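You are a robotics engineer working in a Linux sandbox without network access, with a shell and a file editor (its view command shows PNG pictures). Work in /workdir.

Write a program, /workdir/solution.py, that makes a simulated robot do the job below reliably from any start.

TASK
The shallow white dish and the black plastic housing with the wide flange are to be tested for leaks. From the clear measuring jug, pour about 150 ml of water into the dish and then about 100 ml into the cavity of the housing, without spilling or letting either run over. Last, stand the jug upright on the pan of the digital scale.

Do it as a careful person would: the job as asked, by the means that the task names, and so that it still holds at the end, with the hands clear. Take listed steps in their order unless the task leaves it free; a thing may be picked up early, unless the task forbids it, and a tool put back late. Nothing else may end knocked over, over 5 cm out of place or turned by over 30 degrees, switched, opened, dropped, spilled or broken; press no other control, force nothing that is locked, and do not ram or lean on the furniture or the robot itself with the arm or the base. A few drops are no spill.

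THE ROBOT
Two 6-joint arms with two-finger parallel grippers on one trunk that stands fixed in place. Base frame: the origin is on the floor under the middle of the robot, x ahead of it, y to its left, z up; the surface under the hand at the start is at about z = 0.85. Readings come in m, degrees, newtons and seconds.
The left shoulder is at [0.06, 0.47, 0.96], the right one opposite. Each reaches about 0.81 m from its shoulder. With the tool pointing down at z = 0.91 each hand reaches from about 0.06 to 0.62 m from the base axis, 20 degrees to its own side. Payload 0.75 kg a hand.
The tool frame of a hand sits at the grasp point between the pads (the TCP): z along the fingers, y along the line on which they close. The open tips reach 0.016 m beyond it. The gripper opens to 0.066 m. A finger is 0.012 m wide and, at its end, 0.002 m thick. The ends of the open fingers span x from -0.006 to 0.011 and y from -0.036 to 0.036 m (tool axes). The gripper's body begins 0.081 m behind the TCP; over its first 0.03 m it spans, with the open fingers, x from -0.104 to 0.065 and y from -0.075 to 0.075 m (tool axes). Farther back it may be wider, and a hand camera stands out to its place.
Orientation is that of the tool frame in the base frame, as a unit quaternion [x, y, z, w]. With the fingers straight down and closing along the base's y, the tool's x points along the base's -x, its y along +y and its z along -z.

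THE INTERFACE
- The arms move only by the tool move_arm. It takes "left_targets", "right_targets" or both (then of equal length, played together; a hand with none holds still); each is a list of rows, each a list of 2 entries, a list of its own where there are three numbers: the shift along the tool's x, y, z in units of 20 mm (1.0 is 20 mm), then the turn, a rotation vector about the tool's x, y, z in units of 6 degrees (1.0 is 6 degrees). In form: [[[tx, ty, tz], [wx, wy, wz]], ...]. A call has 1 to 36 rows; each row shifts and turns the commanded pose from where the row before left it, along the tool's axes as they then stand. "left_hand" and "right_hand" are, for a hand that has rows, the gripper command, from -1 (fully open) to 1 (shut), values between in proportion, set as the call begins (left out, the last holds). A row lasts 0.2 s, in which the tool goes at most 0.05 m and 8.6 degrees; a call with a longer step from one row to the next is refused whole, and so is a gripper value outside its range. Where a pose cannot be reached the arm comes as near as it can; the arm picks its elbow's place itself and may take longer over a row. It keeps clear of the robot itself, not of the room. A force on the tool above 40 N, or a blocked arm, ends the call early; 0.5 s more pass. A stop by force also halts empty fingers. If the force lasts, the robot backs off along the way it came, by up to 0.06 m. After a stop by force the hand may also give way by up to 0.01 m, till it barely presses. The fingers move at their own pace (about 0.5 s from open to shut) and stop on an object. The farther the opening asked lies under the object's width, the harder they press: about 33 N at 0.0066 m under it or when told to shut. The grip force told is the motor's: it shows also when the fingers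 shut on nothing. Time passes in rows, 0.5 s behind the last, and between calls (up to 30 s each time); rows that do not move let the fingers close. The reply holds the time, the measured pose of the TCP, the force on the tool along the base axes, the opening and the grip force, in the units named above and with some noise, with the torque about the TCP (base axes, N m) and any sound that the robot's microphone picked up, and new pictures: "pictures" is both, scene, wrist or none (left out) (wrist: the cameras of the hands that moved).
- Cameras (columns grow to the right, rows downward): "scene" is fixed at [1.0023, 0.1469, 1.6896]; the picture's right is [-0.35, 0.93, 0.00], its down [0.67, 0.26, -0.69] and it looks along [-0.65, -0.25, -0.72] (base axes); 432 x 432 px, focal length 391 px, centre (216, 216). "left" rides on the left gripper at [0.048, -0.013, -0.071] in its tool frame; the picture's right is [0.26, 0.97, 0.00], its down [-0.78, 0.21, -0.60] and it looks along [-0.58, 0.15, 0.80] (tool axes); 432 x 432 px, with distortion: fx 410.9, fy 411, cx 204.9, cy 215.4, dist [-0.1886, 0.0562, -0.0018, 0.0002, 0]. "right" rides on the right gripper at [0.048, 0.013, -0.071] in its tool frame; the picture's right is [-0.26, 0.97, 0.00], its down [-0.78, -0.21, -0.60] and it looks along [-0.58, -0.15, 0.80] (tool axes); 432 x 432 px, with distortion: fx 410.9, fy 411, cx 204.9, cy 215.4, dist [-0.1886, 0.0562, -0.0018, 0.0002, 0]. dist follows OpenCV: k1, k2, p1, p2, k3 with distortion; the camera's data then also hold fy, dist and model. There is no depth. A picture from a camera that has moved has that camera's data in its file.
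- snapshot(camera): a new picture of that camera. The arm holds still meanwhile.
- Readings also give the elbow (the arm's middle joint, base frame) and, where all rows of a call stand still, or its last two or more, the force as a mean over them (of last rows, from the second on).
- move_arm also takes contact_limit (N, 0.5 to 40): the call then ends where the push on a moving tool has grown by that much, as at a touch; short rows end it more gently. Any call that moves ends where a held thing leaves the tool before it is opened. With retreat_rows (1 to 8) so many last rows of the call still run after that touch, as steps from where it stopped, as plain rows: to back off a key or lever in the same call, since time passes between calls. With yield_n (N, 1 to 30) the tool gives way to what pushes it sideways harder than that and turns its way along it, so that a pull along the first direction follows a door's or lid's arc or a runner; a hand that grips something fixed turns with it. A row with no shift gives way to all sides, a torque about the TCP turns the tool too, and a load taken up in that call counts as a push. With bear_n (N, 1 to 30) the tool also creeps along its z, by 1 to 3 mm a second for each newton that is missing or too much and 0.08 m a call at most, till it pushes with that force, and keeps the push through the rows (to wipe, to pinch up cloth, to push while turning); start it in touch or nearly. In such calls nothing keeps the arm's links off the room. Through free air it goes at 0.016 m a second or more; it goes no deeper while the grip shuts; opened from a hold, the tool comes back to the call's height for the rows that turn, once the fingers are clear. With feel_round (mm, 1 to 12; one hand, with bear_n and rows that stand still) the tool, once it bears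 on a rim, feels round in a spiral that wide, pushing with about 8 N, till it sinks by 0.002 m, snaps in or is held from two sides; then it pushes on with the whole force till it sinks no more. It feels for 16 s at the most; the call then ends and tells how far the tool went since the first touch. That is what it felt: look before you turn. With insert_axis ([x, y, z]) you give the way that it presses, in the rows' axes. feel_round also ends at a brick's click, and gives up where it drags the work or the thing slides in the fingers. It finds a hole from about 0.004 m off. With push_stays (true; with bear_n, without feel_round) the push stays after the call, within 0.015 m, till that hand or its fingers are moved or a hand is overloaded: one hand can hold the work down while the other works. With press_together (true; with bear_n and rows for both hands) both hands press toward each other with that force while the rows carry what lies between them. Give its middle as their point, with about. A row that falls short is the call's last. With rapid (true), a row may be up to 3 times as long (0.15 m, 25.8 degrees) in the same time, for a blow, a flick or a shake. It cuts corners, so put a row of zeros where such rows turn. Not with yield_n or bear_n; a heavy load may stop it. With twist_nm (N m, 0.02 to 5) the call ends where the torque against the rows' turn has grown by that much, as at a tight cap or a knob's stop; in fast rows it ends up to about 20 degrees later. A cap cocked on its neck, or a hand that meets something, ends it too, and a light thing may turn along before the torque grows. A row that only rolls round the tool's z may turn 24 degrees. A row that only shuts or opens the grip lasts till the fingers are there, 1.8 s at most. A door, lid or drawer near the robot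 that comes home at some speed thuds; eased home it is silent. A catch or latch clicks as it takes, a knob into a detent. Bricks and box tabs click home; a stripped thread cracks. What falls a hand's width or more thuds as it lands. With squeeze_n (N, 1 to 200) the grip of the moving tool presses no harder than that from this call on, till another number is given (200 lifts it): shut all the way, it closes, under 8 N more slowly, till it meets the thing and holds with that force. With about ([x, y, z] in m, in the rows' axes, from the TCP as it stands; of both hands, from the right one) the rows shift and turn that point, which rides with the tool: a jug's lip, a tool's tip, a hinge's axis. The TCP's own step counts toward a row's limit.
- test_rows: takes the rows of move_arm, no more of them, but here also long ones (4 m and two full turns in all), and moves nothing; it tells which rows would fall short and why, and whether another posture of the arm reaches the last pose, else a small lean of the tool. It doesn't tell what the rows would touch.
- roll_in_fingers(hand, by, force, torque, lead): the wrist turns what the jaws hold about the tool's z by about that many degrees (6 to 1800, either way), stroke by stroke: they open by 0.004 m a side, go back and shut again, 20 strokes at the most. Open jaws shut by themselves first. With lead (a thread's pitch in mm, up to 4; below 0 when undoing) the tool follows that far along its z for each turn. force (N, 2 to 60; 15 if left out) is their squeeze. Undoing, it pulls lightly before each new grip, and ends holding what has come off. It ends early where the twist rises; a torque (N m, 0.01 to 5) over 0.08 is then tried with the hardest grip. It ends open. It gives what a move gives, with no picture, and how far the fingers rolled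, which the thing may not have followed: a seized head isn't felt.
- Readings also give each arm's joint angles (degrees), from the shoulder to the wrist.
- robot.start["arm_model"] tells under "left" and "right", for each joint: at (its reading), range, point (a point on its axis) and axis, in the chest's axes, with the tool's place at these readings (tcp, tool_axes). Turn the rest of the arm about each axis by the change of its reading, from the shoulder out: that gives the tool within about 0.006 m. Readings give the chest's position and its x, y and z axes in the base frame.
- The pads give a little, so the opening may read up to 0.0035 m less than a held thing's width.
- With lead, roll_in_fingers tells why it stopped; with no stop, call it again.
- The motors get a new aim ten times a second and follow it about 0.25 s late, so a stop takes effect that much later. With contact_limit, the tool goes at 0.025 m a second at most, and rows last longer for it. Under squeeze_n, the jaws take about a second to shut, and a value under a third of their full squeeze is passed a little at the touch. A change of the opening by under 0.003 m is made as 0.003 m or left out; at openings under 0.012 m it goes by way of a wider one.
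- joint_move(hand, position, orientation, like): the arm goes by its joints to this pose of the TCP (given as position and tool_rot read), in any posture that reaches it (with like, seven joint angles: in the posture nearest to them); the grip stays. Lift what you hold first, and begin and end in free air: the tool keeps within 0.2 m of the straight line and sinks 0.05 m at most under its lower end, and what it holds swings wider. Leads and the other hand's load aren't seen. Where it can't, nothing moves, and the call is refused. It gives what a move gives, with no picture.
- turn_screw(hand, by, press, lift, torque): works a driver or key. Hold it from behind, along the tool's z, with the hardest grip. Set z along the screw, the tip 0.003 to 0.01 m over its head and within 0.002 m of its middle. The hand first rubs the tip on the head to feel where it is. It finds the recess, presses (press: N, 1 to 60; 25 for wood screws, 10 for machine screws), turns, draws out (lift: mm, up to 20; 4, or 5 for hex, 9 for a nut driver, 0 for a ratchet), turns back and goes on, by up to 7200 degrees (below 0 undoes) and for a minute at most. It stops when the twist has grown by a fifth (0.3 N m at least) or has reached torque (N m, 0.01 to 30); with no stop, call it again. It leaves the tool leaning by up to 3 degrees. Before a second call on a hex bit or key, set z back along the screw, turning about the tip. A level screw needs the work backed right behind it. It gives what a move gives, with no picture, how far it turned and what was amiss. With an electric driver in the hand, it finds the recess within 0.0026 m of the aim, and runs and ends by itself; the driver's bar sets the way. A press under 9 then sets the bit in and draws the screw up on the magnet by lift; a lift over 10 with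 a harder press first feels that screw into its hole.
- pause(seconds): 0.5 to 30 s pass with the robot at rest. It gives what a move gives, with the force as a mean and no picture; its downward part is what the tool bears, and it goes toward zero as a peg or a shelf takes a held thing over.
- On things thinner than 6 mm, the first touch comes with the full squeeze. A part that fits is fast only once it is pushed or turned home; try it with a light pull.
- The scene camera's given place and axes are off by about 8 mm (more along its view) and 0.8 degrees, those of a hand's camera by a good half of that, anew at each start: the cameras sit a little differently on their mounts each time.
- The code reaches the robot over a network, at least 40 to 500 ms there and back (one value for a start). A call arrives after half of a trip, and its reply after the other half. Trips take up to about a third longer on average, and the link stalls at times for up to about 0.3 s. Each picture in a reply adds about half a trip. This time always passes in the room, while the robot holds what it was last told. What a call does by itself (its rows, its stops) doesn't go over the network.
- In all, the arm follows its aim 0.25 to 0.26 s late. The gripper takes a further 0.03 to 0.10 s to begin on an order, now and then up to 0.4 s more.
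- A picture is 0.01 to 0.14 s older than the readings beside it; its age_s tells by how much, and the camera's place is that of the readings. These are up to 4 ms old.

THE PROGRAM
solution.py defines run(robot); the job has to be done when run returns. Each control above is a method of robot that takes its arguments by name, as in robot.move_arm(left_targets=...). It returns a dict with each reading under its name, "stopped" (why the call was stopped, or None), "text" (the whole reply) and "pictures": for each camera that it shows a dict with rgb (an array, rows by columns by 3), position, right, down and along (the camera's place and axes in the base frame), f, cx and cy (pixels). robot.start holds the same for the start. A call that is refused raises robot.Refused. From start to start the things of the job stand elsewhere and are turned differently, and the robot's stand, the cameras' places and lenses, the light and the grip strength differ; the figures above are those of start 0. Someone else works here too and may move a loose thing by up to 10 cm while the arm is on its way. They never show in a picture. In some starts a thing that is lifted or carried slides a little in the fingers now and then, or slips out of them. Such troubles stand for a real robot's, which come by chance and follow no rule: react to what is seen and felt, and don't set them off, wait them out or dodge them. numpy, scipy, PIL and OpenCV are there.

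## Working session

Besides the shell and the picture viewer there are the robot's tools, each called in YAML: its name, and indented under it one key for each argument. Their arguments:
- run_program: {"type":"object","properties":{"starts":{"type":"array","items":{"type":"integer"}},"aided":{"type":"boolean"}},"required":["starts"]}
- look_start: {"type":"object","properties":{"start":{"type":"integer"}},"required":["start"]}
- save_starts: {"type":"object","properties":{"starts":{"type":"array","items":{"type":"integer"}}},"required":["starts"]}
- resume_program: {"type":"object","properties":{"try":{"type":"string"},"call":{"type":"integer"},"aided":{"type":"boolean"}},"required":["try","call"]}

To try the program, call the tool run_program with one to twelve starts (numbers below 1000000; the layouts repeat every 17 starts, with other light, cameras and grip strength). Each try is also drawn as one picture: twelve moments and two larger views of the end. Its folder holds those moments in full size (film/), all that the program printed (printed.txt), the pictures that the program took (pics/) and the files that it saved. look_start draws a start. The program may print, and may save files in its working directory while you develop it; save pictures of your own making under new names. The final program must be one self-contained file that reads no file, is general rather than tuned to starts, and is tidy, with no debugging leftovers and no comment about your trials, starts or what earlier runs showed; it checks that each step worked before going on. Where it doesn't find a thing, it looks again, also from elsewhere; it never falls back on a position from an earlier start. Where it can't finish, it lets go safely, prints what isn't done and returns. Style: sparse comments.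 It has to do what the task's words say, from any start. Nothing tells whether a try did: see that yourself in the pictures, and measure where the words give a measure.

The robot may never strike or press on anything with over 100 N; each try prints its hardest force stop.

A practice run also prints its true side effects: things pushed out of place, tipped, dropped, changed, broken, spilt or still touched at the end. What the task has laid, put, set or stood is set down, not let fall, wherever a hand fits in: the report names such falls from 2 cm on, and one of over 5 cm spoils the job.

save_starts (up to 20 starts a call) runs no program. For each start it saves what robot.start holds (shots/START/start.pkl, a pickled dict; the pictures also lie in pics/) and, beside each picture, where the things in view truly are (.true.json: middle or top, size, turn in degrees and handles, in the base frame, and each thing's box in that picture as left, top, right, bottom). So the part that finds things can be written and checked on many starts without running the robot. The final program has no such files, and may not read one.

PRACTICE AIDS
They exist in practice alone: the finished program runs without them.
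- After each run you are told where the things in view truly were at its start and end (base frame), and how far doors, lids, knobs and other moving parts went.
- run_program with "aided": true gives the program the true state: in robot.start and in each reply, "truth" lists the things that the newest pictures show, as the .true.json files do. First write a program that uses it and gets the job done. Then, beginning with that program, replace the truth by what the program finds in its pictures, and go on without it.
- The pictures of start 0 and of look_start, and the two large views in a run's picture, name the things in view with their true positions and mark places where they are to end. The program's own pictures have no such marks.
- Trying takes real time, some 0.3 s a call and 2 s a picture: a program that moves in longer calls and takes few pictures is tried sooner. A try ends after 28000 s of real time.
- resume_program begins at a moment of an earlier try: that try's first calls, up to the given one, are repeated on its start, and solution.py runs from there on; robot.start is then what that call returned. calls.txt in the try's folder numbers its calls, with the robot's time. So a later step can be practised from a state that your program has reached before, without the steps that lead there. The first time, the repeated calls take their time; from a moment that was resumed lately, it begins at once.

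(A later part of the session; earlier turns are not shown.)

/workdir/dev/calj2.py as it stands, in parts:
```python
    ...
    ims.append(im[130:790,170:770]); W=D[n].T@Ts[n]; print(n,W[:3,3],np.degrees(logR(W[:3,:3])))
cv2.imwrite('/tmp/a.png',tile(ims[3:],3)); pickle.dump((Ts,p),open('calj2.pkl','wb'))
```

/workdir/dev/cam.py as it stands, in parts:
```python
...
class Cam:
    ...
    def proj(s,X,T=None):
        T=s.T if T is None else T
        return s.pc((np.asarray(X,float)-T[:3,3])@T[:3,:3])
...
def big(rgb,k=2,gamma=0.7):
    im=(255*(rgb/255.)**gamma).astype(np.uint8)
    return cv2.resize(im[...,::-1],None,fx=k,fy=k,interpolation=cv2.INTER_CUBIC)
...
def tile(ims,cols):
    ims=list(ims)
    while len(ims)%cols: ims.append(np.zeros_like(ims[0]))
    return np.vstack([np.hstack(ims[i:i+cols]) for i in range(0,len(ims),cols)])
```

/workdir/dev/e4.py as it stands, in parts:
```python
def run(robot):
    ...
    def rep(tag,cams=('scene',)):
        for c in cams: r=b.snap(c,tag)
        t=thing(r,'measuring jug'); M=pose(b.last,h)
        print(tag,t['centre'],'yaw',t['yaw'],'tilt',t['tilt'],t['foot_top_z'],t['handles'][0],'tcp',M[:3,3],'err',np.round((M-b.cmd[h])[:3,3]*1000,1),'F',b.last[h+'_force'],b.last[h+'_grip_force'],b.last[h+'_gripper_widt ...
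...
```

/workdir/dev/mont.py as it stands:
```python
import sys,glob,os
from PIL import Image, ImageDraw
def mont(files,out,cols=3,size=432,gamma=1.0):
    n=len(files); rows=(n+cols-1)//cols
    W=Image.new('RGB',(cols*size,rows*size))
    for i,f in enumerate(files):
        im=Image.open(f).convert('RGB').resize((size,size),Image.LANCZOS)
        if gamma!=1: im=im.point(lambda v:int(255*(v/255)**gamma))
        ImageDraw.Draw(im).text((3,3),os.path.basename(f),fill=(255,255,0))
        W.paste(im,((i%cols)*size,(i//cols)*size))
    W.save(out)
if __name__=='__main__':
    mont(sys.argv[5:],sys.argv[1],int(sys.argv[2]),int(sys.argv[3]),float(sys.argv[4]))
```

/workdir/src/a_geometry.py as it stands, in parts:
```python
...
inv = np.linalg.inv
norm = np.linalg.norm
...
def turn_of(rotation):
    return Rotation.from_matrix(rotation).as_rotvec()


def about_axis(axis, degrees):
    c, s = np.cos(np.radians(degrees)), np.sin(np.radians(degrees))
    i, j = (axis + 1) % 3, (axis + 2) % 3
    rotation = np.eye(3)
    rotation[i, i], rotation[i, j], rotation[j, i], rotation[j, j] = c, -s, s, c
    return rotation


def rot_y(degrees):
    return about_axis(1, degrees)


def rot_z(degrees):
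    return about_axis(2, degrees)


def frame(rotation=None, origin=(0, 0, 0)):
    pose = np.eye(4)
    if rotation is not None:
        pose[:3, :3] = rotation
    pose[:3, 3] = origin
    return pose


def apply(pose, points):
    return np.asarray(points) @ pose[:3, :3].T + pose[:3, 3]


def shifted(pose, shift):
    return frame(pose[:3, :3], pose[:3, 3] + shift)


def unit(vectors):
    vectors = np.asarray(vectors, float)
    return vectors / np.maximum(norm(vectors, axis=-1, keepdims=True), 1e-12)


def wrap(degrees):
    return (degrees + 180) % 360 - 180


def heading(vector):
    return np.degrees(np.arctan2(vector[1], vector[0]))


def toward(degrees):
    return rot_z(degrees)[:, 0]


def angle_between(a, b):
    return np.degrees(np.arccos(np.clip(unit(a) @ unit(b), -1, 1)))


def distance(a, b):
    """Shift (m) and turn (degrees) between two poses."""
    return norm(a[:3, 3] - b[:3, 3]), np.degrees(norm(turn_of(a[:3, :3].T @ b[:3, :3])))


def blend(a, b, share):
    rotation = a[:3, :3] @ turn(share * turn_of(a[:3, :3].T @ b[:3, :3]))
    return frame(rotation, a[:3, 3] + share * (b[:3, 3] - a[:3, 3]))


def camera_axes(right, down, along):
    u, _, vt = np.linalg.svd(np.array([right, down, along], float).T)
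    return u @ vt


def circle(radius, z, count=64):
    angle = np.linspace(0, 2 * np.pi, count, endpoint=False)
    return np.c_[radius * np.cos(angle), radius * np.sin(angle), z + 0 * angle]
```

```bash
cd /workdir; python3 dev/mont.py /tmp/m.png 3 432 0.7 runs/003_start9/pics/*.png; cat dev/e2.py; nproc; free -g
```

```text
def run(robot):
    b=Bot(robot)
    J=np.array([0.371,-0.294,0])
    def v(h,T,tag):
        b.go(h,T); b.err(h,tag); b.snap(h,tag)
    v('right',look('right',J+[-0.1,-0.05,1.18],J+[0,0,0.93]),'r1')
    v('right',look('right',J+[-0.05,-0.03,1.19],J+[0.01,0,0.93],[1,0.3,0]),'r2')
    v('right',look('right',J+[-0.12,-0.15,1.10],J+[0.02,0,0.92]),'r3')
    v('right',look('right',J+[0.02,-0.2,1.1],J+[0.02,0,0.92]),'r4')
    v('right',look('right',J+[0.02,-0.22,0.98],J+[0.02,0,0.92]),'r5')
    b.go('right',T_(DOWN,[0.3,-0.5,1.15]))
    v('right',look('right',[0.43,-0.2,1.17],[0.596,-0.081,0.86]),'dish')
    v('right',look('right',[0.24,-0.17,1.18],[0.325,-0.066,0.86]),'scale')
    b.go('right',T_(DOWN,[0.25,-0.5,1.15]))
    v('left',look('left',[0.32,0.33,1.15],[0.346,0.32,0.86],[1,-0.5,0]),'h1')
    b.go('left',T_(DOWN,[0.3,0.47,1.1]))
    v('left',look('left',[0.2,0.5,0.99],[0.346,0.32,0.90]),'h2')
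    b.go('left',T_(DOWN,[0.26,0.45,1.1]))
    b.go('left',T_(Rz(-60)@DOWN,[0.3,0.1,1.1]))
    v('left',look('left',J+[-0.06,0.25,1.02],J+[0.02,0,0.925]),'l1')
    v('left',look('left',J+[0.02,0.27,0.97],J+[0.02,0,0.925]),'l2')
    v('left',look('left',J+[0.0,0.2,0.95],J+[0.0,0,0.915]),'l3')
    b.snap('scene','s')
    dump()
2
               total        used        free      shared  buff/cache   available
Mem:               3           0           3           0           0           3
Swap:              0           0           0
```

View /tmp/m.png

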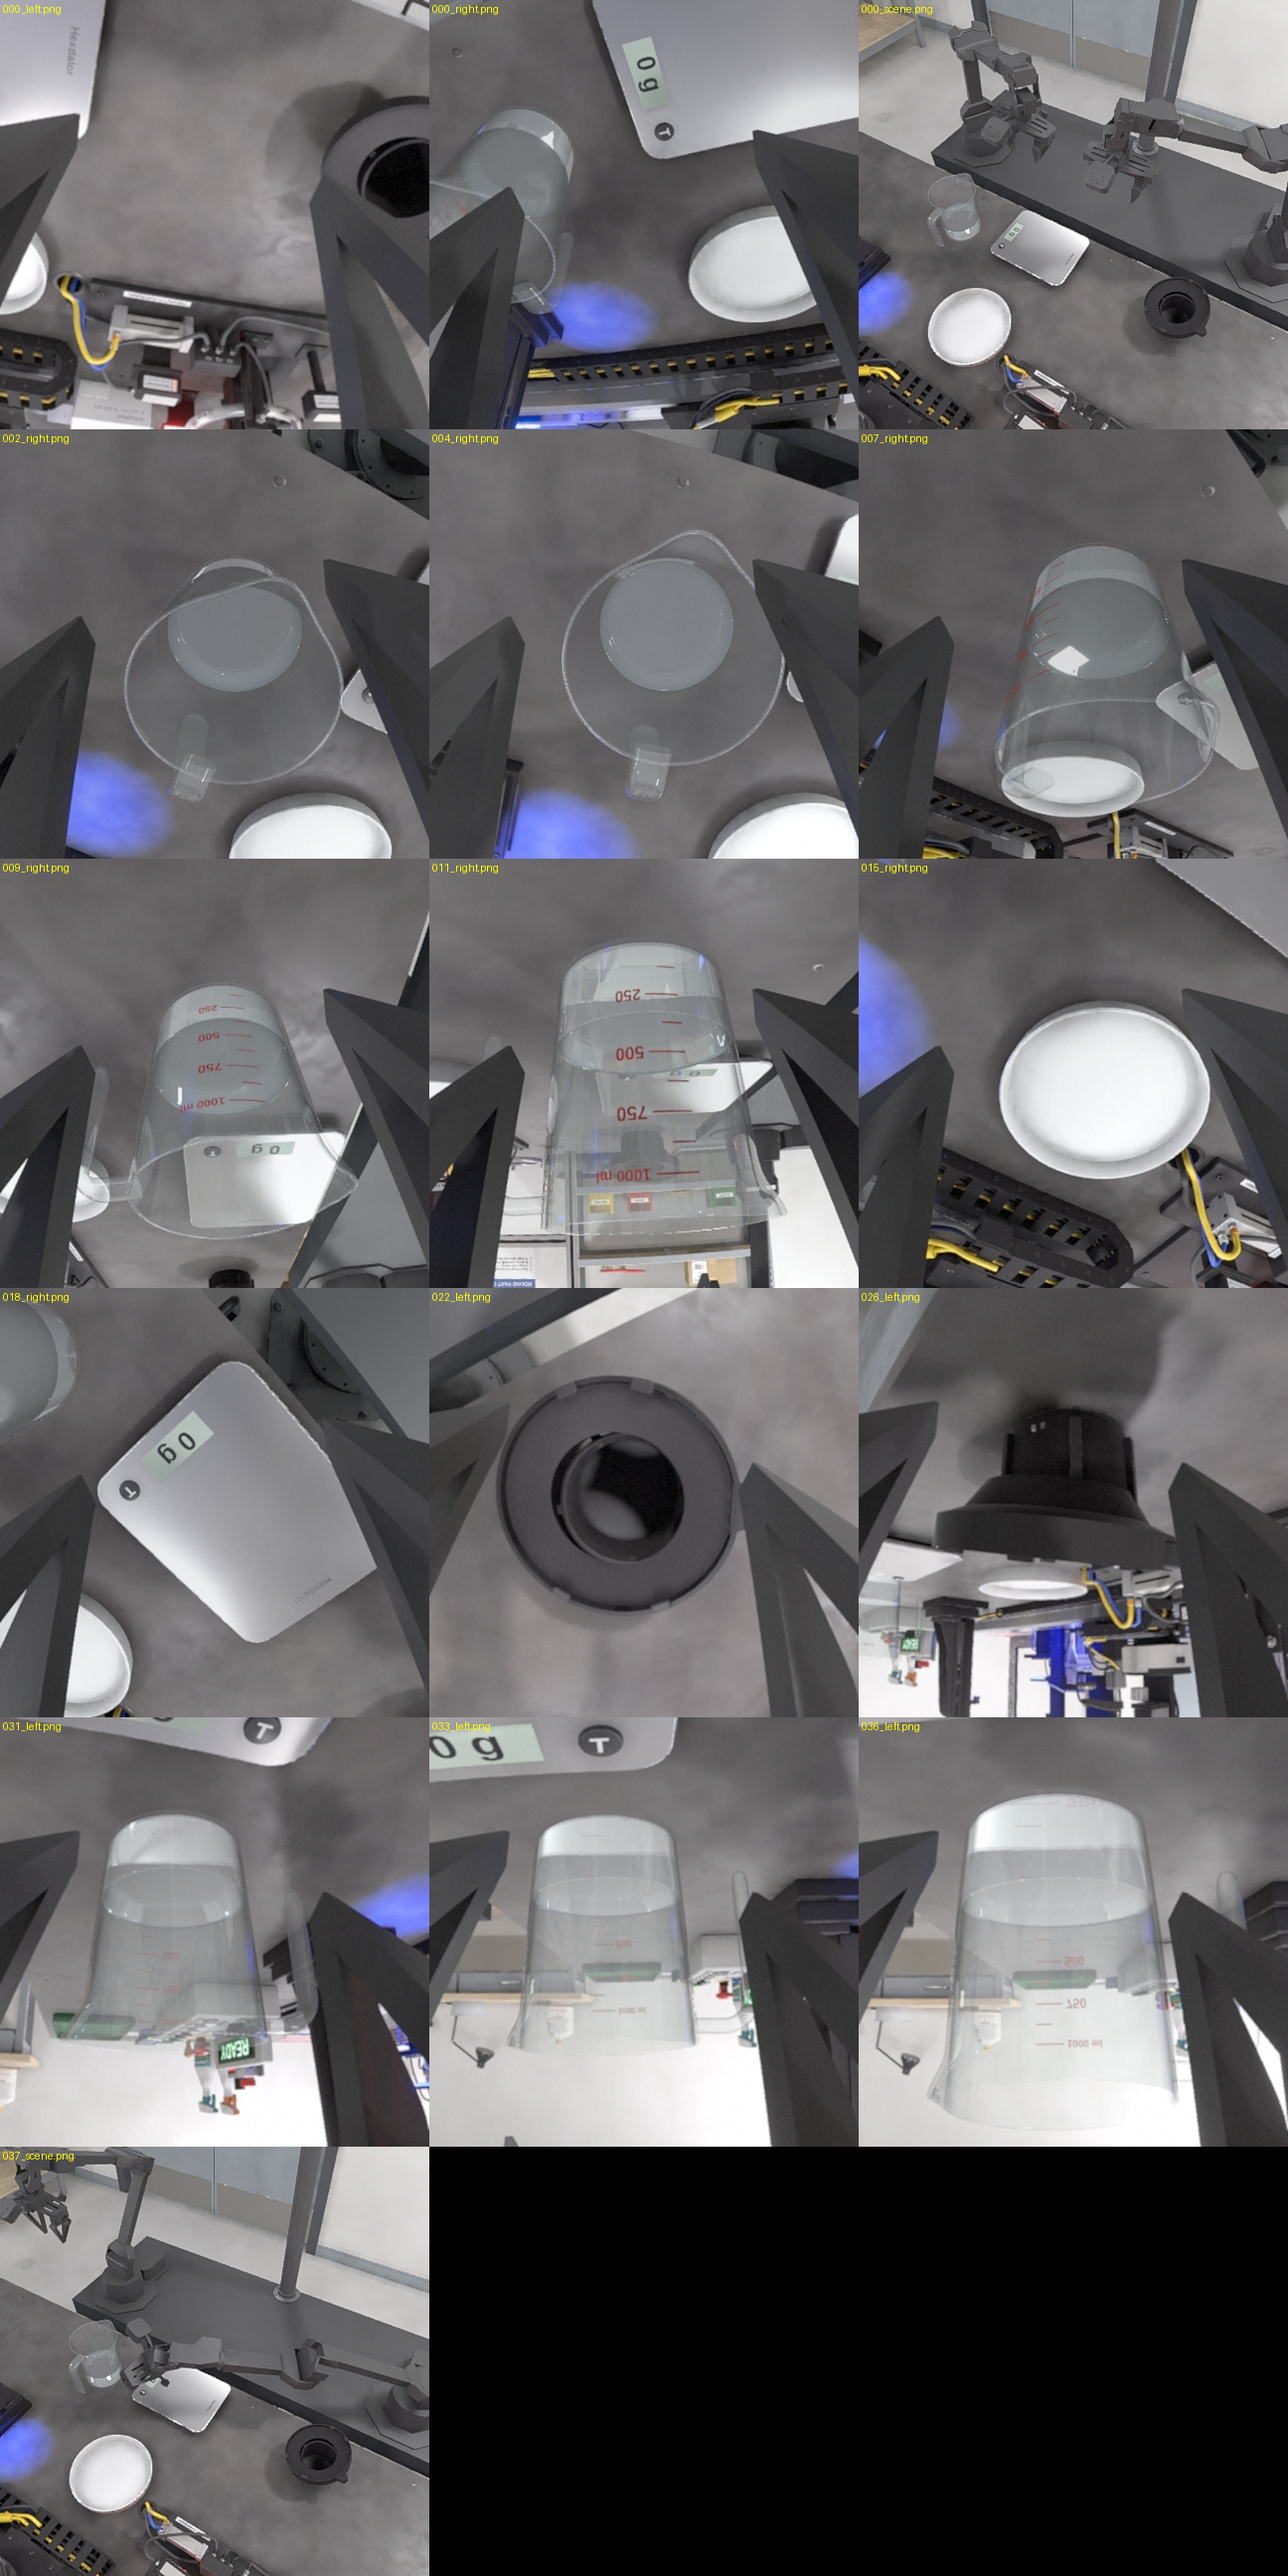

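```bash
cd /workdir; sed -n 14,22p runs/005_start5/calls.txt | cut -c1-400; ls runs/005_start5 runs/005_start5/film; python3 - <<'E'
import pickle
L=pickle.load(open('runs/005_start5/log.pkl','rb'))
for t,c,r,l in L:
    if t in('over platform',): print(l['text']); print(l.keys()); print(r['text'])
E
python3 - <<'E'
import pickle
s=pickle.load(open('/workdir/shots/0/start.pkl','rb'))
print(s.keys()); print({k:v for k,v in s['pictures']['right'].items() if k!='rgb'}); print(s['arm_model']['right'])
E
```

```text
14 32.8 s snapshot
15 36.4 s move_arm
16 40.9 s move_arm
17 41.1 s snapshot
18 44.1 s move_arm
19 44.3 s snapshot
20 45.7 s move_arm
21 46.0 s snapshot
22 47.4 s move_arm
runs/005_start5:
calls.txt
film
film.png
log.pkl
pics
printed.txt
solution.py

runs/005_start5/film:
00_0s.png
01_12s.png
02_28s.png
03_44s.png
04_50s.png
05_63s.png
06_78s.png
07_91s.png
08_111s.png
09_128s.png
10_144s.png
11_157s.png
time_s: 40.9
left_position: [0.2773, 0.0871, 1.1212]
left_tool_rot: [0.0, 1.0, 0.006, -0.002]
left_force: [0.3, -1.4, 0.1]
left_ft_torque: [0.02, 0.05, 0.02]
left_gripper_width: 0.0659
left_grip_force: 0.1
left_joint angles: [60.5, 20.3, 0.0, 50.1, -0.1, 110.3, 60.4]
left_elbow: [0.1391, 0.3308, 1.221]
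right_position: [0.1082, -0.0952, 1.0127]
right_tool_rot: [0.705, 0.708, 0.021, 0.032]
right_force: [-0.1, -16.8, -12.1]
right_ft_torque: [0.28, 0.11, 0.02]
right_gripper_width: 0.0042
right_grip_force: 25.0
right_joint angles: [85.0, 4.4, 0.0, 93.8, -4.4, 82.3, 175.3]
right_elbow: [0.0669, -0.388, 1.255]
right hand out of reach, approached as far as the arm can: row 19 (row 19: joint 6 at its end (1 is at the shoulder); short by 0.01 m and 0.0 degrees)
right joints allow a turn about the tool's z of: [0.0, -350.0]
chest position: [0.0, -0.0003, 0.96]
chest axes: [[1.0, 0.0, 0.0], [0.0, 1.0, 0.0], [0.0, 0.0, 1.0]]
dict_keys(['stopped', 'text', 'time_s', 'left_position', 'left_tool_rot', 'left_force', 'left_ft_torque', 'left_gripper_width', 'left_grip_force', 'left_joint angles', 'left_elbow', 'right_position', 'right_tool_rot', 'right_force', 'right_ft_torque', 'right_gripper_width', 'right_grip_force', 'right_joint angles', 'right_elbow', 'right hand out of reach, approached as far as the arm can', "right joints allow a turn about the tool's z of", 'chest position', 'chest axes', 'truth', 'pictures'])
taken
dict_keys(['stopped', 'text', 'time_s', 'left_position', 'left_tool_rot', 'left_force', 'left_ft_torque', 'left_gripper_width', 'left_grip_force', 'left_joint angles', 'left_elbow', 'right_position', 'right_tool_rot', 'right_force', 'right_ft_torque', 'right_gripper_width', 'right_grip_force', 'right_joint angles', 'right_elbow', 'chest position', 'chest axes', 'pictures', 'arm_model'])
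{'position': array([ 0.2545, -0.1714,  1.1937]), 'right': array([ 0.2545,  0.967 , -0.0074]), 'down': array([ 0.7793, -0.2005,  0.5937]), 'along': array([ 0.5726, -0.1568, -0.8046]), 'f': 410.9, 'cx': 204.9, 'cy': 215.4, 'fy': 411.0, 'dist': array([-0.1886,  0.0562, -0.0018,  0.0002,  0.    ]), 'model': 'radial', 'age_s': 0.106}
{'at': [49.61, 4.75, 0.0, 71.95, 0.04, 103.84, 49.53], 'range': [[-175.0, 175.0], [-104.0, 70.0], [0.0, 0.0], [2.0, 178.0], [-175.0, 175.0], [-105.0, 126.0], [-175.0, 175.0]], 'point': [[0.06, -0.47, -0.048], [0.06, -0.47, 0.0], [0.06, -0.47, 0.0], [0.1146, -0.4059, 0.294], [0.2407, -0.2576, 0.3401], [0.3037, -0.1835, 0.3631], [0.3031, -0.1842, 0.2583]], 'axis': [[0.0, 0.0, 1.0], [-0.7616, 0.648, 0.0], [0.0, 0.0, 0.0], [-0.7616, 0.648, 0.0], [0.6306, 0.7412, 0.2301], [-0.7617, 0.6479, 0.0006], [-0.0066, -0.0068, -1.0]], 'slides': [False, False, False, False, False, False, False], 'tcp': [0.3025, -0.1849, 0.1633], 'tool_axes': [[-1.0, -0.0006, 0.0058], [-0.0006, 1.0, -0.0068], [-0.0058, -0.0068, -1.0]]}
```

```bash
cd /workdir; cat > /tmp/l.py <<'E'
import json,numpy as np,pickle,cv2,sys
sys.path.insert(0,'dev')
from cam import *
ims=[]
for s in range(17):
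    t={x['name']:x for c in ('left','right','scene') for x in json.load(open(f'shots/{s}/pics/000_{c}.true.json'))['things']}
    j=t['measuring jug']; a=np.radians(j['yaw']); u=np.array([np.cos(a),np.sin(a)]); ax=np.array(j['centre'][:2])-0.015*u; g=ax+0.078*u
    d=np.array(t['weighing dish']['centre'][:2]); h=np.array(t['plastic housing']['centre'][:2]); p=np.array(t['digital scale pan']['top'][:2])
    R=np.array([.06,-.47]); L=np.array([.06,.47]); n=np.linalg.norm
    print(s,'jug',ax.round(3),j['yaw'],'tcp',g.round(3),'%.3f'%n(g-R),'dish',d,'%.3f'%n(d-R),'hous',h,'%.3f'%n(h-L),'pan',p,'L%.3f R%.3f'%(n(p-L),n(p-R)))
    c=Cam(pickle.load(open(f'shots/{s}/start.pkl','rb'))['pictures']['scene'])
    X,Y=np.meshgrid(np.linspace(0.85,0.0,283),np.linspace(0.45,-0.7,383),indexing='ij')
    uv=c.proj(np.stack([X,Y,0*X+0.85],-1)).astype(np.float32)
    im=cv2.remap(big(c.rgb,1,0.6),uv[...,0],uv[...,1],cv2.INTER_LINEAR)
    for x in np.arange(0,0.85,0.1): im[int((0.85-x)/0.003),::6]=(0,255,255)
    for y in np.arange(-0.6,0.45,0.1): im[::6,int((0.45-y)/0.003)]=(0,255,255) if abs(y)>0.01 else (0,0,255)
    cv2.circle(im,(int((0.45-g[1])/0.003),int((0.85-g[0])/0.003)),3,(0,255,0),-1)
    cv2.putText(im,str(s),(5,15),0,0.6,(0,255,0),2); ims.append(im)
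cv2.imwrite('/tmp/a.png',tile(ims,4))
E
python3 /tmp/l.py
```

```text
0 jug [ 0.468 -0.373] 17.0 tcp [ 0.542 -0.351] 0.497 dish [ 0.602 -0.134] 0.638 hous [0.363 0.225] 0.390 pan [ 0.325 -0.127] L0.653 R0.433Traceback (most recent call last):
  File "/tmp/l.py", line 15, in <module>
    for x in np.arange(0,0.85,0.1): im[int((0.85-x)/0.003),::6]=(0,255,255)
                                    ~~^^^^^^^^^^^^^^^^^^^^^^^^^
IndexError: index 283 is out of bounds for axis 0 with size 283
```

View /tmp/a.png

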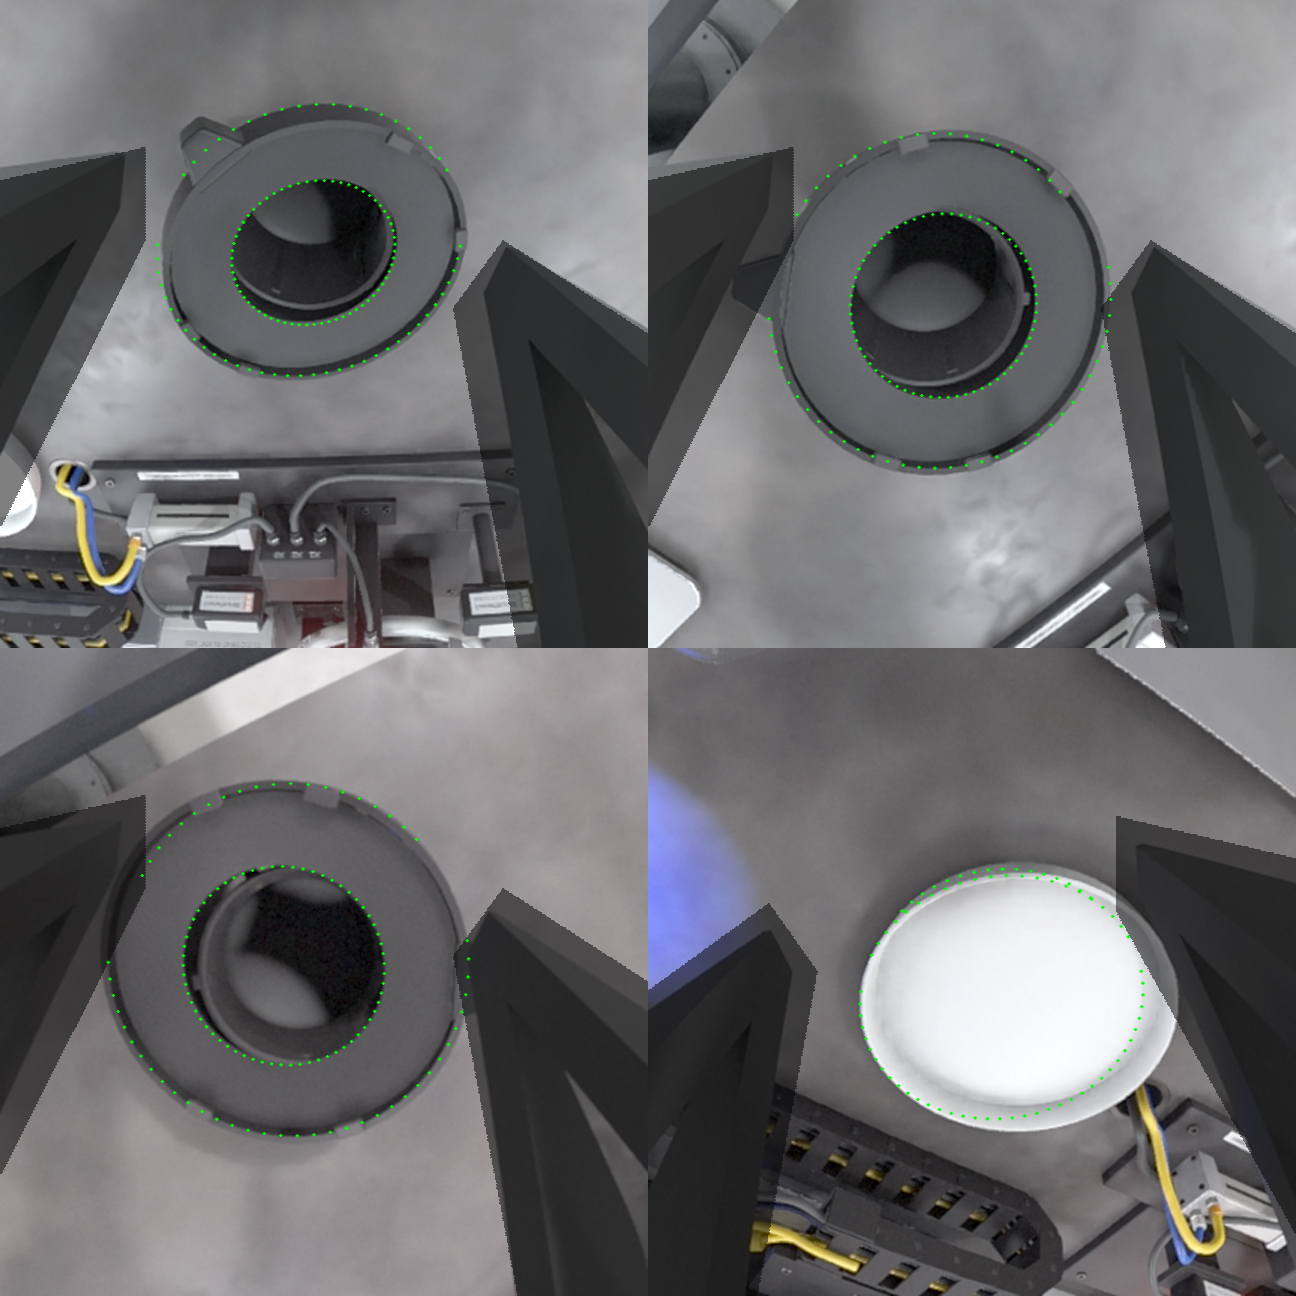

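```bash
cd /workdir; sed -i 's/np.arange(0,0.85,0.1)/np.arange(0.1,0.85,0.1)/' /tmp/l.py; python3 /tmp/l.py
```

```text
0 jug [ 0.468 -0.373] 17.0 tcp [ 0.542 -0.351] 0.497 dish [ 0.602 -0.134] 0.638 hous [0.363 0.225] 0.390 pan [ 0.325 -0.127] L0.653 R0.433
1 jug [ 0.316 -0.409] 60.0 tcp [ 0.356 -0.341] 0.322 dish [ 0.553 -0.159] 0.583 hous [0.416 0.126] 0.495 pan [ 0.325 -0.117] L0.644 R0.441
2 jug [ 0.433 -0.471] 47.0 tcp [ 0.486 -0.414] 0.430 dish [ 0.549 -0.12 ] 0.601 hous [0.4   0.102] 0.501 pan [ 0.325 -0.107] L0.635 R0.449
3 jug [ 0.37  -0.378] -155.0 tcp [ 0.299 -0.411] 0.246 dish [ 0.553 -0.141] 0.593 hous [0.41  0.171] 0.460 pan [ 0.325 -0.13 ] L0.656 R0.431
4 jug [ 0.348 -0.424] -60.0 tcp [ 0.387 -0.492] 0.328 dish [ 0.598 -0.196] 0.604 hous [0.432 0.207] 0.456 pan [ 0.325 -0.122] L0.649 R0.437
5 jug [ 0.362 -0.303] -81.0 tcp [ 0.374 -0.38 ] 0.326 dish [ 0.57  -0.125] 0.616 hous [0.37  0.298] 0.355 pan [ 0.325 -0.029] L0.565 R0.514
6 jug [ 0.381 -0.412] -87.0 tcp [ 0.385 -0.49 ] 0.326 dish [ 0.563 -0.099] 0.625 hous [0.355 0.13 ] 0.450 pan [ 0.325 -0.093] L0.622 R0.461
7 jug [ 0.5  -0.25] -73.0 tcp [ 0.522 -0.324] 0.485 dish [ 0.561 -0.034] 0.664 hous [0.504 0.206] 0.517 pan [ 0.375 -0.021] L0.583 R0.548
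8 jug [ 0.408 -0.512] -102.0 tcp [ 0.392 -0.589] 0.352 dish [ 0.567 -0.241] 0.556 hous [0.37  0.179] 0.425 pan [ 0.325 -0.187] L0.708 R0.388
9 jug [ 0.372 -0.294] 6.0 tcp [ 0.45  -0.285] 0.431 dish [ 0.596 -0.081] 0.662 hous [0.346 0.32 ] 0.323 pan [ 0.325 -0.048] L0.582 R0.498
10 jug [ 0.366 -0.441] -44.0 tcp [ 0.422 -0.495] 0.363 dish [ 0.62  -0.129] 0.656 hous [0.362 0.223] 0.390 pan [ 0.325 -0.13 ] L0.656 R0.431
11 jug [ 0.423 -0.407] -114.0 tcp [ 0.391 -0.479] 0.331 dish [ 0.562 -0.151] 0.595 hous [0.458 0.076] 0.560 pan [ 0.325 -0.13 ] L0.656 R0.431
12 jug [ 0.443 -0.266] -148.0 tcp [ 0.377 -0.307] 0.356 dish [ 0.511 -0.027] 0.632 hous [0.397 0.226] 0.416 pan [ 0.325 -0.014] L0.552 R0.527
13 jug [ 0.333 -0.325] -100.0 tcp [ 0.319 -0.402] 0.268 dish [ 0.534 -0.063] 0.625 hous [0.322 0.255] 0.339 pan [ 0.325 -0.012] L0.550 R0.529
14 jug [ 0.375 -0.386] -72.0 tcp [ 0.399 -0.46 ] 0.340 dish [ 0.638 -0.21 ] 0.634 hous [0.366 0.224] 0.393 pan [ 0.325 -0.138] L0.663 R0.425
15 jug [ 0.413 -0.274] -156.0 tcp [ 0.341 -0.306] 0.326 dish [ 0.581 -0.032] 0.681 hous [0.358 0.301] 0.343 pan [0.325 0.043] L0.503 R0.577
16 jug [ 0.391 -0.473] 113.0 tcp [ 0.36  -0.401] 0.308 dish [ 0.585 -0.2  ] 0.590 hous [0.435 0.08 ] 0.541 pan [ 0.325 -0.124] L0.650 R0.436
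```

View /tmp/a.png

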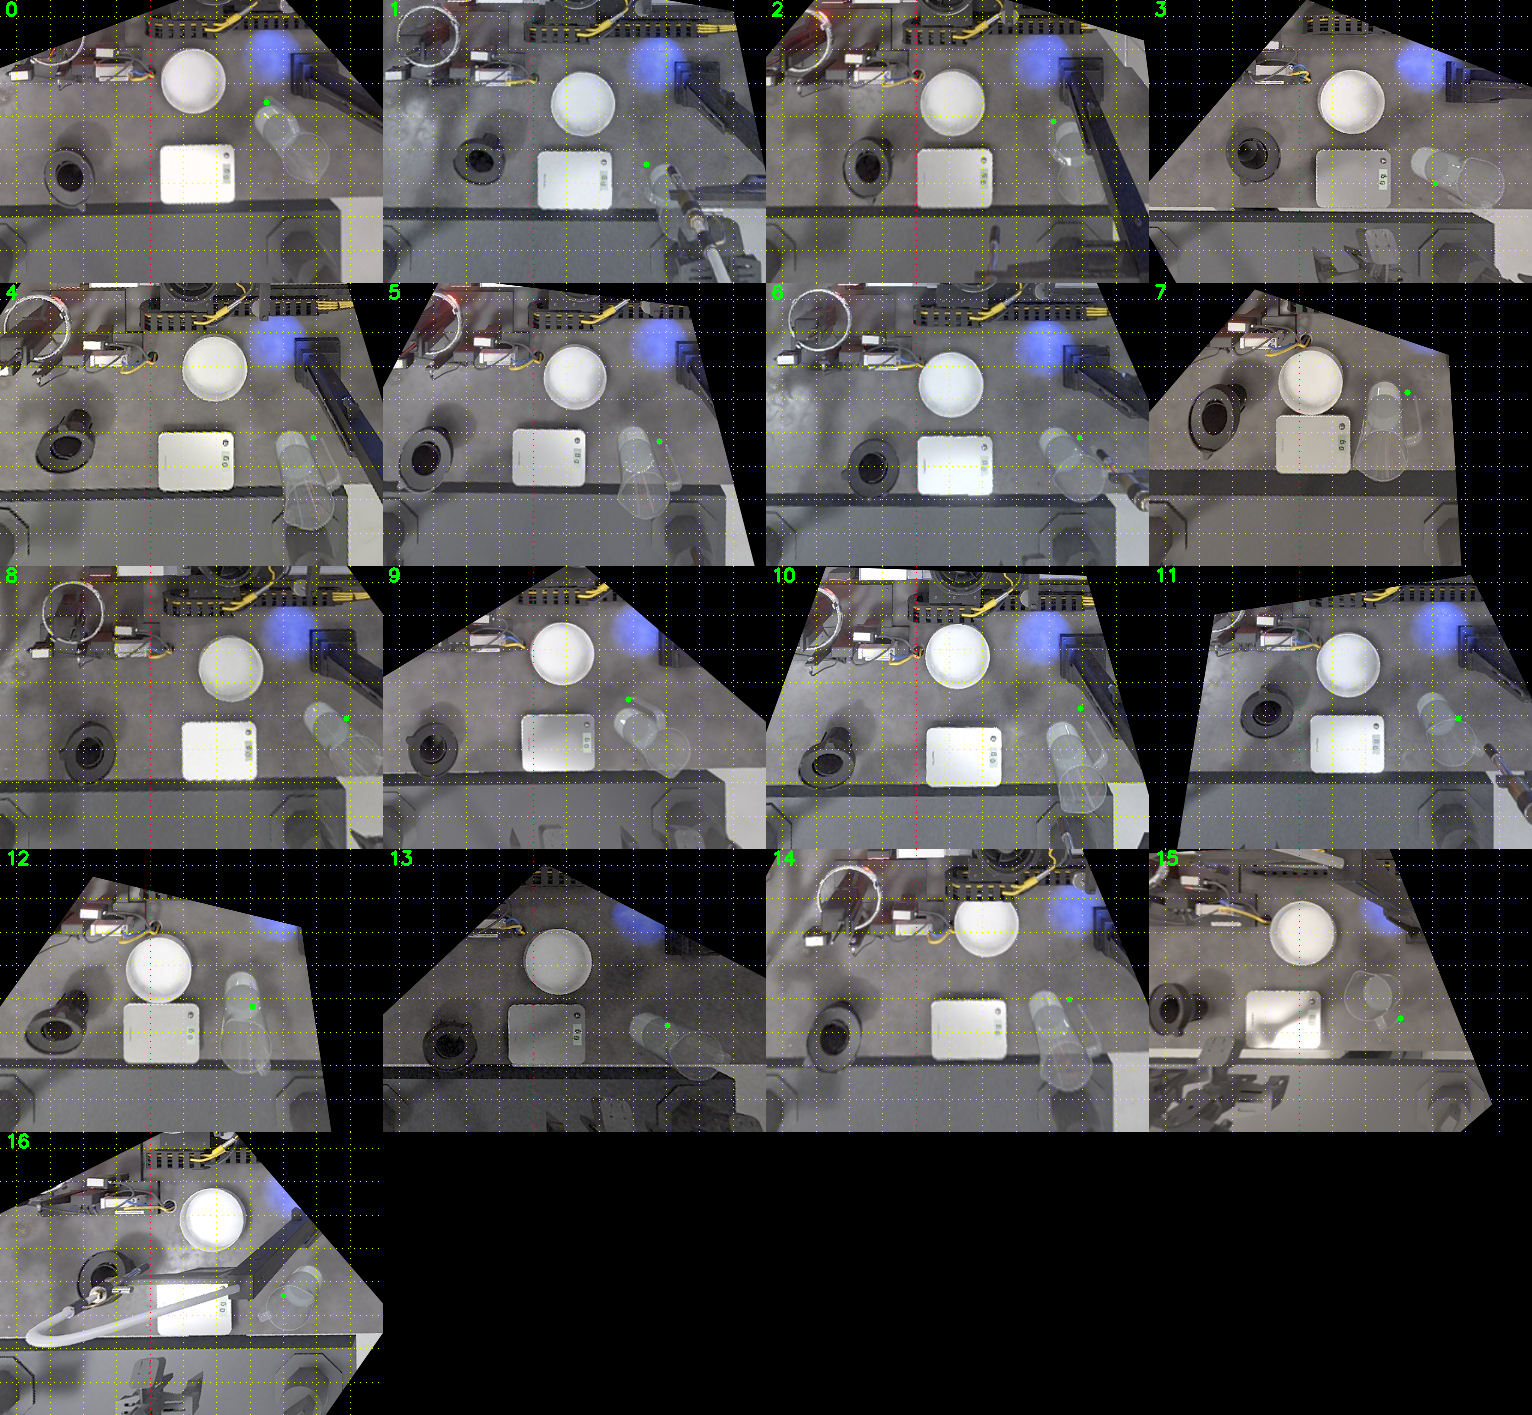

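```bash
cd /workdir; cat > src/c_arms.py <<'E'
# ---------------------------------------------------------------- arms

SHOULDER = {"left": np.array([0.06, 0.47, 0.96]), "right": np.array([0.06, -0.47, 0.96])}
UPPER_ARM, FOREARM, HAND, ELBOW_BEND = 0.3059, 0.3, 0.2, 11.31
LOWEST = np.array([-175, -104, 2, -175, 0, -175.0])
HIGHEST = np.array([175, 70, 178, 175, 126, 175.0])
DOWN = np.diag([-1.0, 1, -1])
CAMERA = {
    side: frame(camera_axes([0.256 * s, 0.967, 0], [-0.776, 0.206 * s, -0.596], [-0.576, 0.153 * s, 0.803]),
                [0.048, -0.013 * s, -0.071])
    for side, s in (("left", 1), ("right", -1))}


class Failure(Exception):
    """A step could not be done."""


class Blocked(Failure):
    """A move was stopped or fell short."""


def joints(side, poses):
    """Joint angles for tool poses, the six angles being NaN out of reach."""
    wrist = poses[..., :3, 3] - HAND * poses[..., :3, 2] - SHOULDER[side]
    out, far = norm(wrist[..., :2], axis=-1), norm(wrist, axis=-1)
    with np.errstate(invalid="ignore"):
        lift = np.arccos((UPPER_ARM ** 2 + far ** 2 - FOREARM ** 2) / (2 * UPPER_ARM * far))
        bend = np.arccos((far ** 2 - UPPER_ARM ** 2 - FOREARM ** 2) / (2 * UPPER_ARM * FOREARM))
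    swing = np.degrees(np.arctan2(wrist[..., 1], wrist[..., 0]))
    upper, bend = np.degrees(np.arctan2(out, wrist[..., 2]) - lift), np.degrees(bend)
    rest = np.swapaxes(rot_z(swing) @ rot_y(upper + bend), -1, -2) @ poses[..., :3, :3]
    hand = np.degrees([np.arctan2(rest[..., 1, 2], rest[..., 0, 2]), np.arccos(np.clip(rest[..., 2, 2], -1, 1)),
                       np.arctan2(rest[..., 2, 1], -rest[..., 2, 0])])
    return np.stack([swing, upper - ELBOW_BEND, bend + ELBOW_BEND, *hand], -1)


def links(side, q):
    """Elbow, wrist and tool pose for joint angles."""
    swing = rot_z(q[..., 0])
    forearm = swing @ rot_y(q[..., 1] + q[..., 2])
    elbow = SHOULDER[side] + UPPER_ARM * (swing @ rot_y(q[..., 1] + ELBOW_BEND))[..., 2]
    wrist = elbow + FOREARM * forearm[..., 2]
    rotation = forearm @ rot_z(q[..., 3]) @ rot_y(q[..., 4]) @ rot_z(q[..., 5])
    return elbow, wrist, frame(rotation, wrist + HAND * rotation[..., 2])


def leeway(q):
    """Degrees left before a joint's end, a stretched elbow or a straight wrist."""
    room = np.minimum(q - LOWEST - [0, 0, 24, 0, 10, 0], HIGHEST - q)
    return np.nan_to_num(room.min(-1), nan=-99)


def eased(a, b, speed, turning):
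    """Poses from a to b, a row apart, that start and end gently."""
    shift, angle = distance(a, b)
    count = int(np.ceil(1.5 * max(shift / speed, angle / turning, 1e-6)))
    share = np.arange(1, count + 1) / count
    return blend(a, b, share * share * (3 - 2 * share))


class Arm:
    def __init__(self, robot, side):
        self.robot, self.side = robot, side
        self.read(robot.start)
        self.aim = self.pose.copy()

    def read(self, reply):
        self.pose = frame(Rotation.from_quat(reply[self.side + "_tool_rot"]).as_matrix(),
                          reply[self.side + "_position"])
        self.width = reply[self.side + "_gripper_width"]
        self.force = np.array(reply[self.side + "_force"])

    def follow(self, poses, **options):
        """Command the poses, one row each."""
        poses = list(poses)
        while poses:
            rows = []
            for pose in poses[:36]:
                step = inv(self.aim) @ pose
                rows.append([(step[:3, 3] / 0.02).tolist(), (np.degrees(turn_of(step[:3, :3])) / 6).tolist()])
                self.aim = pose
            poses = poses[36:]
            reply = self.robot.move_arm(**{self.side + "_targets": rows}, **options)
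            self.read(reply)
            if reply["stopped"] or "out of reach" in reply["text"] or distance(self.aim, self.pose)[0] > 0.045:
                self.aim = self.pose.copy()
                raise Blocked(f"the {self.side} arm was stopped ({reply['stopped'] or 'out of reach'})")

    def line(self, goal, speed=0.02, turning=5.0, **options):
        self.follow(eased(self.aim, goal, speed, turning), **options)

    def settle(self, goal, within=0.0015, degrees=0.6, tries=3):
        """Lead the soft joints until the readings agree with the goal."""
        for _ in range(tries):
            shift, angle = distance(self.pose, goal)
            if shift < within and angle < degrees:
                break
            self.line(self.aim @ inv(self.pose) @ goal, 0.008, 2.0)

    def grip(self, opening):
        self.follow([self.aim] * 4, **{self.side + "_hand": 1 - opening / 0.033})
E
python3 - <<'E'
import re
p='/workdir/src/a_geometry.py'; s=open(p).read()
s=s.replace('''    rotation = np.eye(3)
    rotation[i, i], rotation[i, j], rotation[j, i], rotation[j, j] = c, -s, s, c
    return rotation
''','''    rotation = np.zeros(np.shape(degrees) + (3, 3))
    rotation[..., axis, axis] = 1
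    rotation[..., i, i], rotation[..., i, j], rotation[..., j, i], rotation[..., j, j] = c, -s, s, c
    return rotation


def rot_x(degrees):
    return about_axis(0, degrees)
''')
s=s.replace('''def frame(rotation=None, origin=(0, 0, 0)):
    pose = np.eye(4)
    if rotation is not None:
        pose[:3, :3] = rotation
    pose[:3, 3] = origin
    return pose
''','''def frame(rotation=np.eye(3), origin=(0, 0, 0)):
    pose = np.zeros(np.broadcast_shapes(np.shape(rotation)[:-2], np.shape(origin)[:-1]) + (4, 4))
    pose[..., :3, :3], pose[..., :3, 3], pose[..., 3, 3] = rotation, origin, 1
    return pose
''')
s=s.replace('''    return np.asarray(points) @ pose[:3, :3].T + pose[:3, 3]
''','''    origin = pose[..., :3, 3] if np.ndim(points) == 1 else pose[..., None, :3, 3]
    return np.asarray(points) @ np.swapaxes(pose[..., :3, :3], -1, -2) + origin
''')
s=s.replace('''    return frame(pose[:3, :3], pose[:3, 3] + shift)''','''    return frame(pose[..., :3, :3], pose[..., :3, 3] + shift)''')
s=s.replace('''    return rot_z(degrees)[:, 0]''','''    return rot_z(degrees)[..., 0]''')
s=s.replace('''def blend(a, b, share):
''','''def blend(a, b, share):
    share = np.asarray(share)[..., None]
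''')
open(p,'w').write(s)
E
cat > dev/aid.py <<'E'
import pickle
np.set_printoptions(precision=4, suppress=True, linewidth=200)
LOG=[]
def snap(robot,cam,tag,arms):
    r=robot.snapshot(camera=cam)
    LOG.append(dict(tag=tag,cam=cam,pic=r['pictures'][cam],truth=r.get('truth'),poses={a.side:a.pose.copy() for a in arms}))
    return r
def dump(): pickle.dump(LOG,open('log.pkl','wb'))
def thing(r,name):
    t=r['truth']
    if isinstance(t,dict): t=t['things']
    t=[x for x in t if x['name']==name]
    return t[0] if t else None
def true_jug(r):
    t=thing(r,'measuring jug'); R=rot_z(t['yaw']); c=np.array(t['centre']); c[2]-=0.072
    return frame(R,c+R@[-0.015,0,0])
def span(sgn,lean,depth=0.036):
    return frame(rot_x(lean)@rot_z(90*sgn)@DOWN,[0.078,0,0.145-depth])
LIP=np.array([-0.071,0,0.144])
def pour_pose(lip,head,th):
    R=rot_z(head+180)@rot_y(-np.asarray(th,float))
    return frame(R,np.asarray(lip)-R@LIP)
def look(side,cam,at,down=(0,0,1)):
    cam=np.array(cam,float); z=unit(np.array(at,float)-cam); y=np.array(down,float); y=unit(y-z*(y@z))
    return frame(np.array([np.cross(y,z),y,z]).T,cam)@inv(CAMERA[side])
def travel(arm,goal):
    a,b=joints(arm.side,arm.aim),joints(arm.side,goal)
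    assert leeway(b)>-10,b
    P=links(arm.side,a+np.linspace(0,1,41)[:,None]*(b-a))[2]
    n=int(np.ceil(40*max(max(distance(p,q)[0]/0.04,distance(p,q)[1]/7.5) for p,q in zip(P,P[1:]))))+1
    arm.follow(links(arm.side,a+np.linspace(0,1,n+1)[1:,None]*(b-a))[2])
def carry(arm,G,J0,J1):
    best=None
    y0,y1=heading(J0[:3,0]),heading(J1[:3,0]); d=wrap(y1-y0)
    for dy in (d,d-360*np.sign(d)):
        n=int(1.5*max(abs(dy)/5,norm(J1[:3,3]-J0[:3,3])/0.018))+2
        s=np.arange(1,n+1)/n; s=s*s*(3-2*s)
        R=rot_z(y0+s*dy); piv=np.array([0.05,0,0])
        P=frame(R,apply(J0,piv)+s[:,None]*(apply(J1,piv)-apply(J0,piv))-R@piv)@G
        q=joints(arm.side,P); m=leeway(q).min()-(np.abs(np.diff(q,axis=0)).max()>60)*200
        if best is None or m>best[0]: best=(m,P)
    print('carry margin',best[0]); assert best[0]>-12
    arm.follow(best[1])
E
cat > /tmp/p.py <<'E'
for f in ('src/a_geometry.py','src/c_arms.py','dev/aid.py'): exec(open('/workdir/'+f).read())
s=pickle.load(open('/workdir/shots/0/start.pkl','rb'))
for h in('left','right'):
    T=frame(Rotation.from_quat(s[h+'_tool_rot']).as_matrix(),s[h+'_position']); q=joints(h,T); print(q,s[h+'_joint angles'],np.abs(links(h,q)[2]-T).max())
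# reach of pours
for name,h,c,zf in (('dish10','right',[0.62,-0.129],0.872),('dish15','right',[0.581,-0.032],0.872),('dish5','right',[0.57,-0.125],0.872),('h11','left',[0.458,0.076],0.95),('h9','left',[0.346,0.32],0.95)):
  print(name)
  for sgn in (1,-1):
    for lean in (-30,0,30):
        out=[]
        for head in range(0,360,15):
            th=np.arange(50,86,2.); 
            lip=np.r_[c,0]+(0.02*toward(head) if h=='right' else -0.01*toward(head))+np.c_[0*th,0*th,zf+0.015+np.maximum(0.144*np.cos(np.radians(th))-0.02*np.sin(np.radians(th)),0.005)*(1 if h=='right' else 0.6)]
            q=joints(h,pour_pose(lip,head,th)@span(sgn,lean)); m=leeway(q).min()
            if m>0 and np.abs(np.diff(q,axis=0)).max()<30: out.append(f'{head}:{m:.0f}')
        print('  ',sgn,lean,' '.join(out))
E
python3 /tmp/p.py
```

```text
[-61.1514  27.2493  38.7166  -0.0271 114.7018 -61.1626] [61.1, 27.4, 0.0, 38.5, 0.1, 114.8, 61.1] 2.220446049250313e-16
[ 49.6204   4.5781  72.1286  -0.0495 103.7036  49.6088] [49.6, 4.7, 0.0, 71.9, 0.0, 103.8, 49.5] 4.40619762898109e-16
dish10
   1 -30 
   1 0 
   1 30 120:7 135:12 150:10
   -1 -30 270:9 285:13 300:9
   -1 0 
   -1 30 
dish15
   1 -30 
   1 0 
   1 30 
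   -1 -30 
   -1 0 
   -1 30 
dish5
   1 -30 240:1 315:6
   1 0 
   1 30 105:2 120:25 135:34 150:24 165:7
   -1 -30 270:15 285:32 300:30 315:19
   -1 0 
   -1 30 120:2 195:4
h11
   1 -30 150:2 240:7 255:1
   1 0 
   1 30 15:21 30:36 45:44 60:36 75:19 90:2
   -1 -30 180:1 195:19 210:35 225:45 240:37 255:21
   -1 0 
   -1 30 15:1 30:7 120:3
h9
   1 -30 75:5 90:16 105:27 120:39 135:52 150:42 165:26 180:7 240:0 255:14 270:17 285:5
   1 0 45:5 60:16 75:28 90:41 105:45 120:31 135:13 240:1 255:8
   1 30 15:2 30:13 45:25 60:39 75:31 90:17
   -1 -30 210:12 225:26 240:42 255:29 270:17 285:5
   -1 0 45:5 60:4 165:7 180:26 195:41 210:45 225:32 240:19 255:8
   -1 30 15:2 30:13 45:18 60:5 120:1 135:21 150:38 165:49 180:43 195:30 210:19 225:8
```

```bash
cd /workdir; cat >> dev/aid.py <<'E'
def pinch(phi,lean,flip=1,depth=0.02):
    s=np.sign(phi); R=rot_z(phi)@rot_y(4.3)@rot_x(-s*lean)@rot_z(-90*s*flip)@DOWN
    return frame(R,rot_z(phi)@[0.0585-depth*0.075,0,0.145-depth]+(depth/np.cos(np.radians(lean))-0.016)*R[:,2])
E
cat > dev/e5.py <<'E'
def run(robot):
    R=Arm(robot,'right'); L=Arm(robot,'left'); arms=(R,L)
    def rep(tag):
        r=robot.pause(seconds=0.5); R.read(r); t=thing(r,'measuring jug')
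        Jn=R.pose@inv(G)
        print(tag,'c',t['centre'],'yaw',t['yaw'],'tilt',t['tilt'],'h',np.round(np.array(t['handles'][0])-t['centre'],3),'| nominal c',apply(Jn,[0.015,0,0.072]).round(3),'yaw %.0f tilt %.1f'%(heading(Jn[:3,0]),angle_between(Jn[:3,2],[0,0,1])),'w',R.width,r['right_grip_force'],'t',r['time_s']); return r
    travel(L,frame(DOWN,[0.28,0.35,1.15]))
    r=robot.start
    for name,G,op in (('p-32 l30',pinch(-32,30),0.05),('p-32 l0',pinch(-32,0,depth=0.023),0.05),('span',span(1,0),0.066)):
      for sq in (200,12):
        print('==',name,sq,'x_tool',G[:3,0],'q',joints('right',true_jug(r)@G))
        J=true_jug(r); T=J@G
        travel(R,shifted(T,[0,0,0.12])); R.grip(op); R.line(shifted(T,[0,0,0.06])); R.settle(shifted(T,[0,0,0.06]))
        if sq==200: snap(robot,'right',name+' near',arms)
        R.line(shifted(R.aim,[0,0,-0.06]),0.012); R.settle(T); rep('at')
        R.follow([R.aim]*8,right_hand=1,squeeze_n=sq); rep('shut')
        Jl=shifted(J,[0,0,0.07]); R.line(Jl@G,0.008); rep('lifted')
        if sq==200: snap(robot,'right',name+' held',arms)
        Jt=Jl@frame(rot_y(-56),[0,0,0.07])@frame(origin=[0,0,-0.07])
        R.follow(eased(Jl,Jt,0.01,3)@G); rep('tilt'); robot.pause(seconds=5); rep('wait')
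        if sq==200: snap(robot,'scene',name+' tilt',arms)
        R.follow(eased(Jt,Jl,0.01,3)@G); rep('back')
        R.line(shifted(T,[0,0,-0.004]),0.008); rep('down')
        R.follow([R.aim]*4,right_hand=1-op/0.033,squeeze_n=200); R.line(shifted(T,[0,0,0.12])); r=rep('free')
    dump()
E
cat src/a_geometry.py src/c_arms.py dev/aid.py dev/e5.py > solution.py
```

```text
(no output)
```

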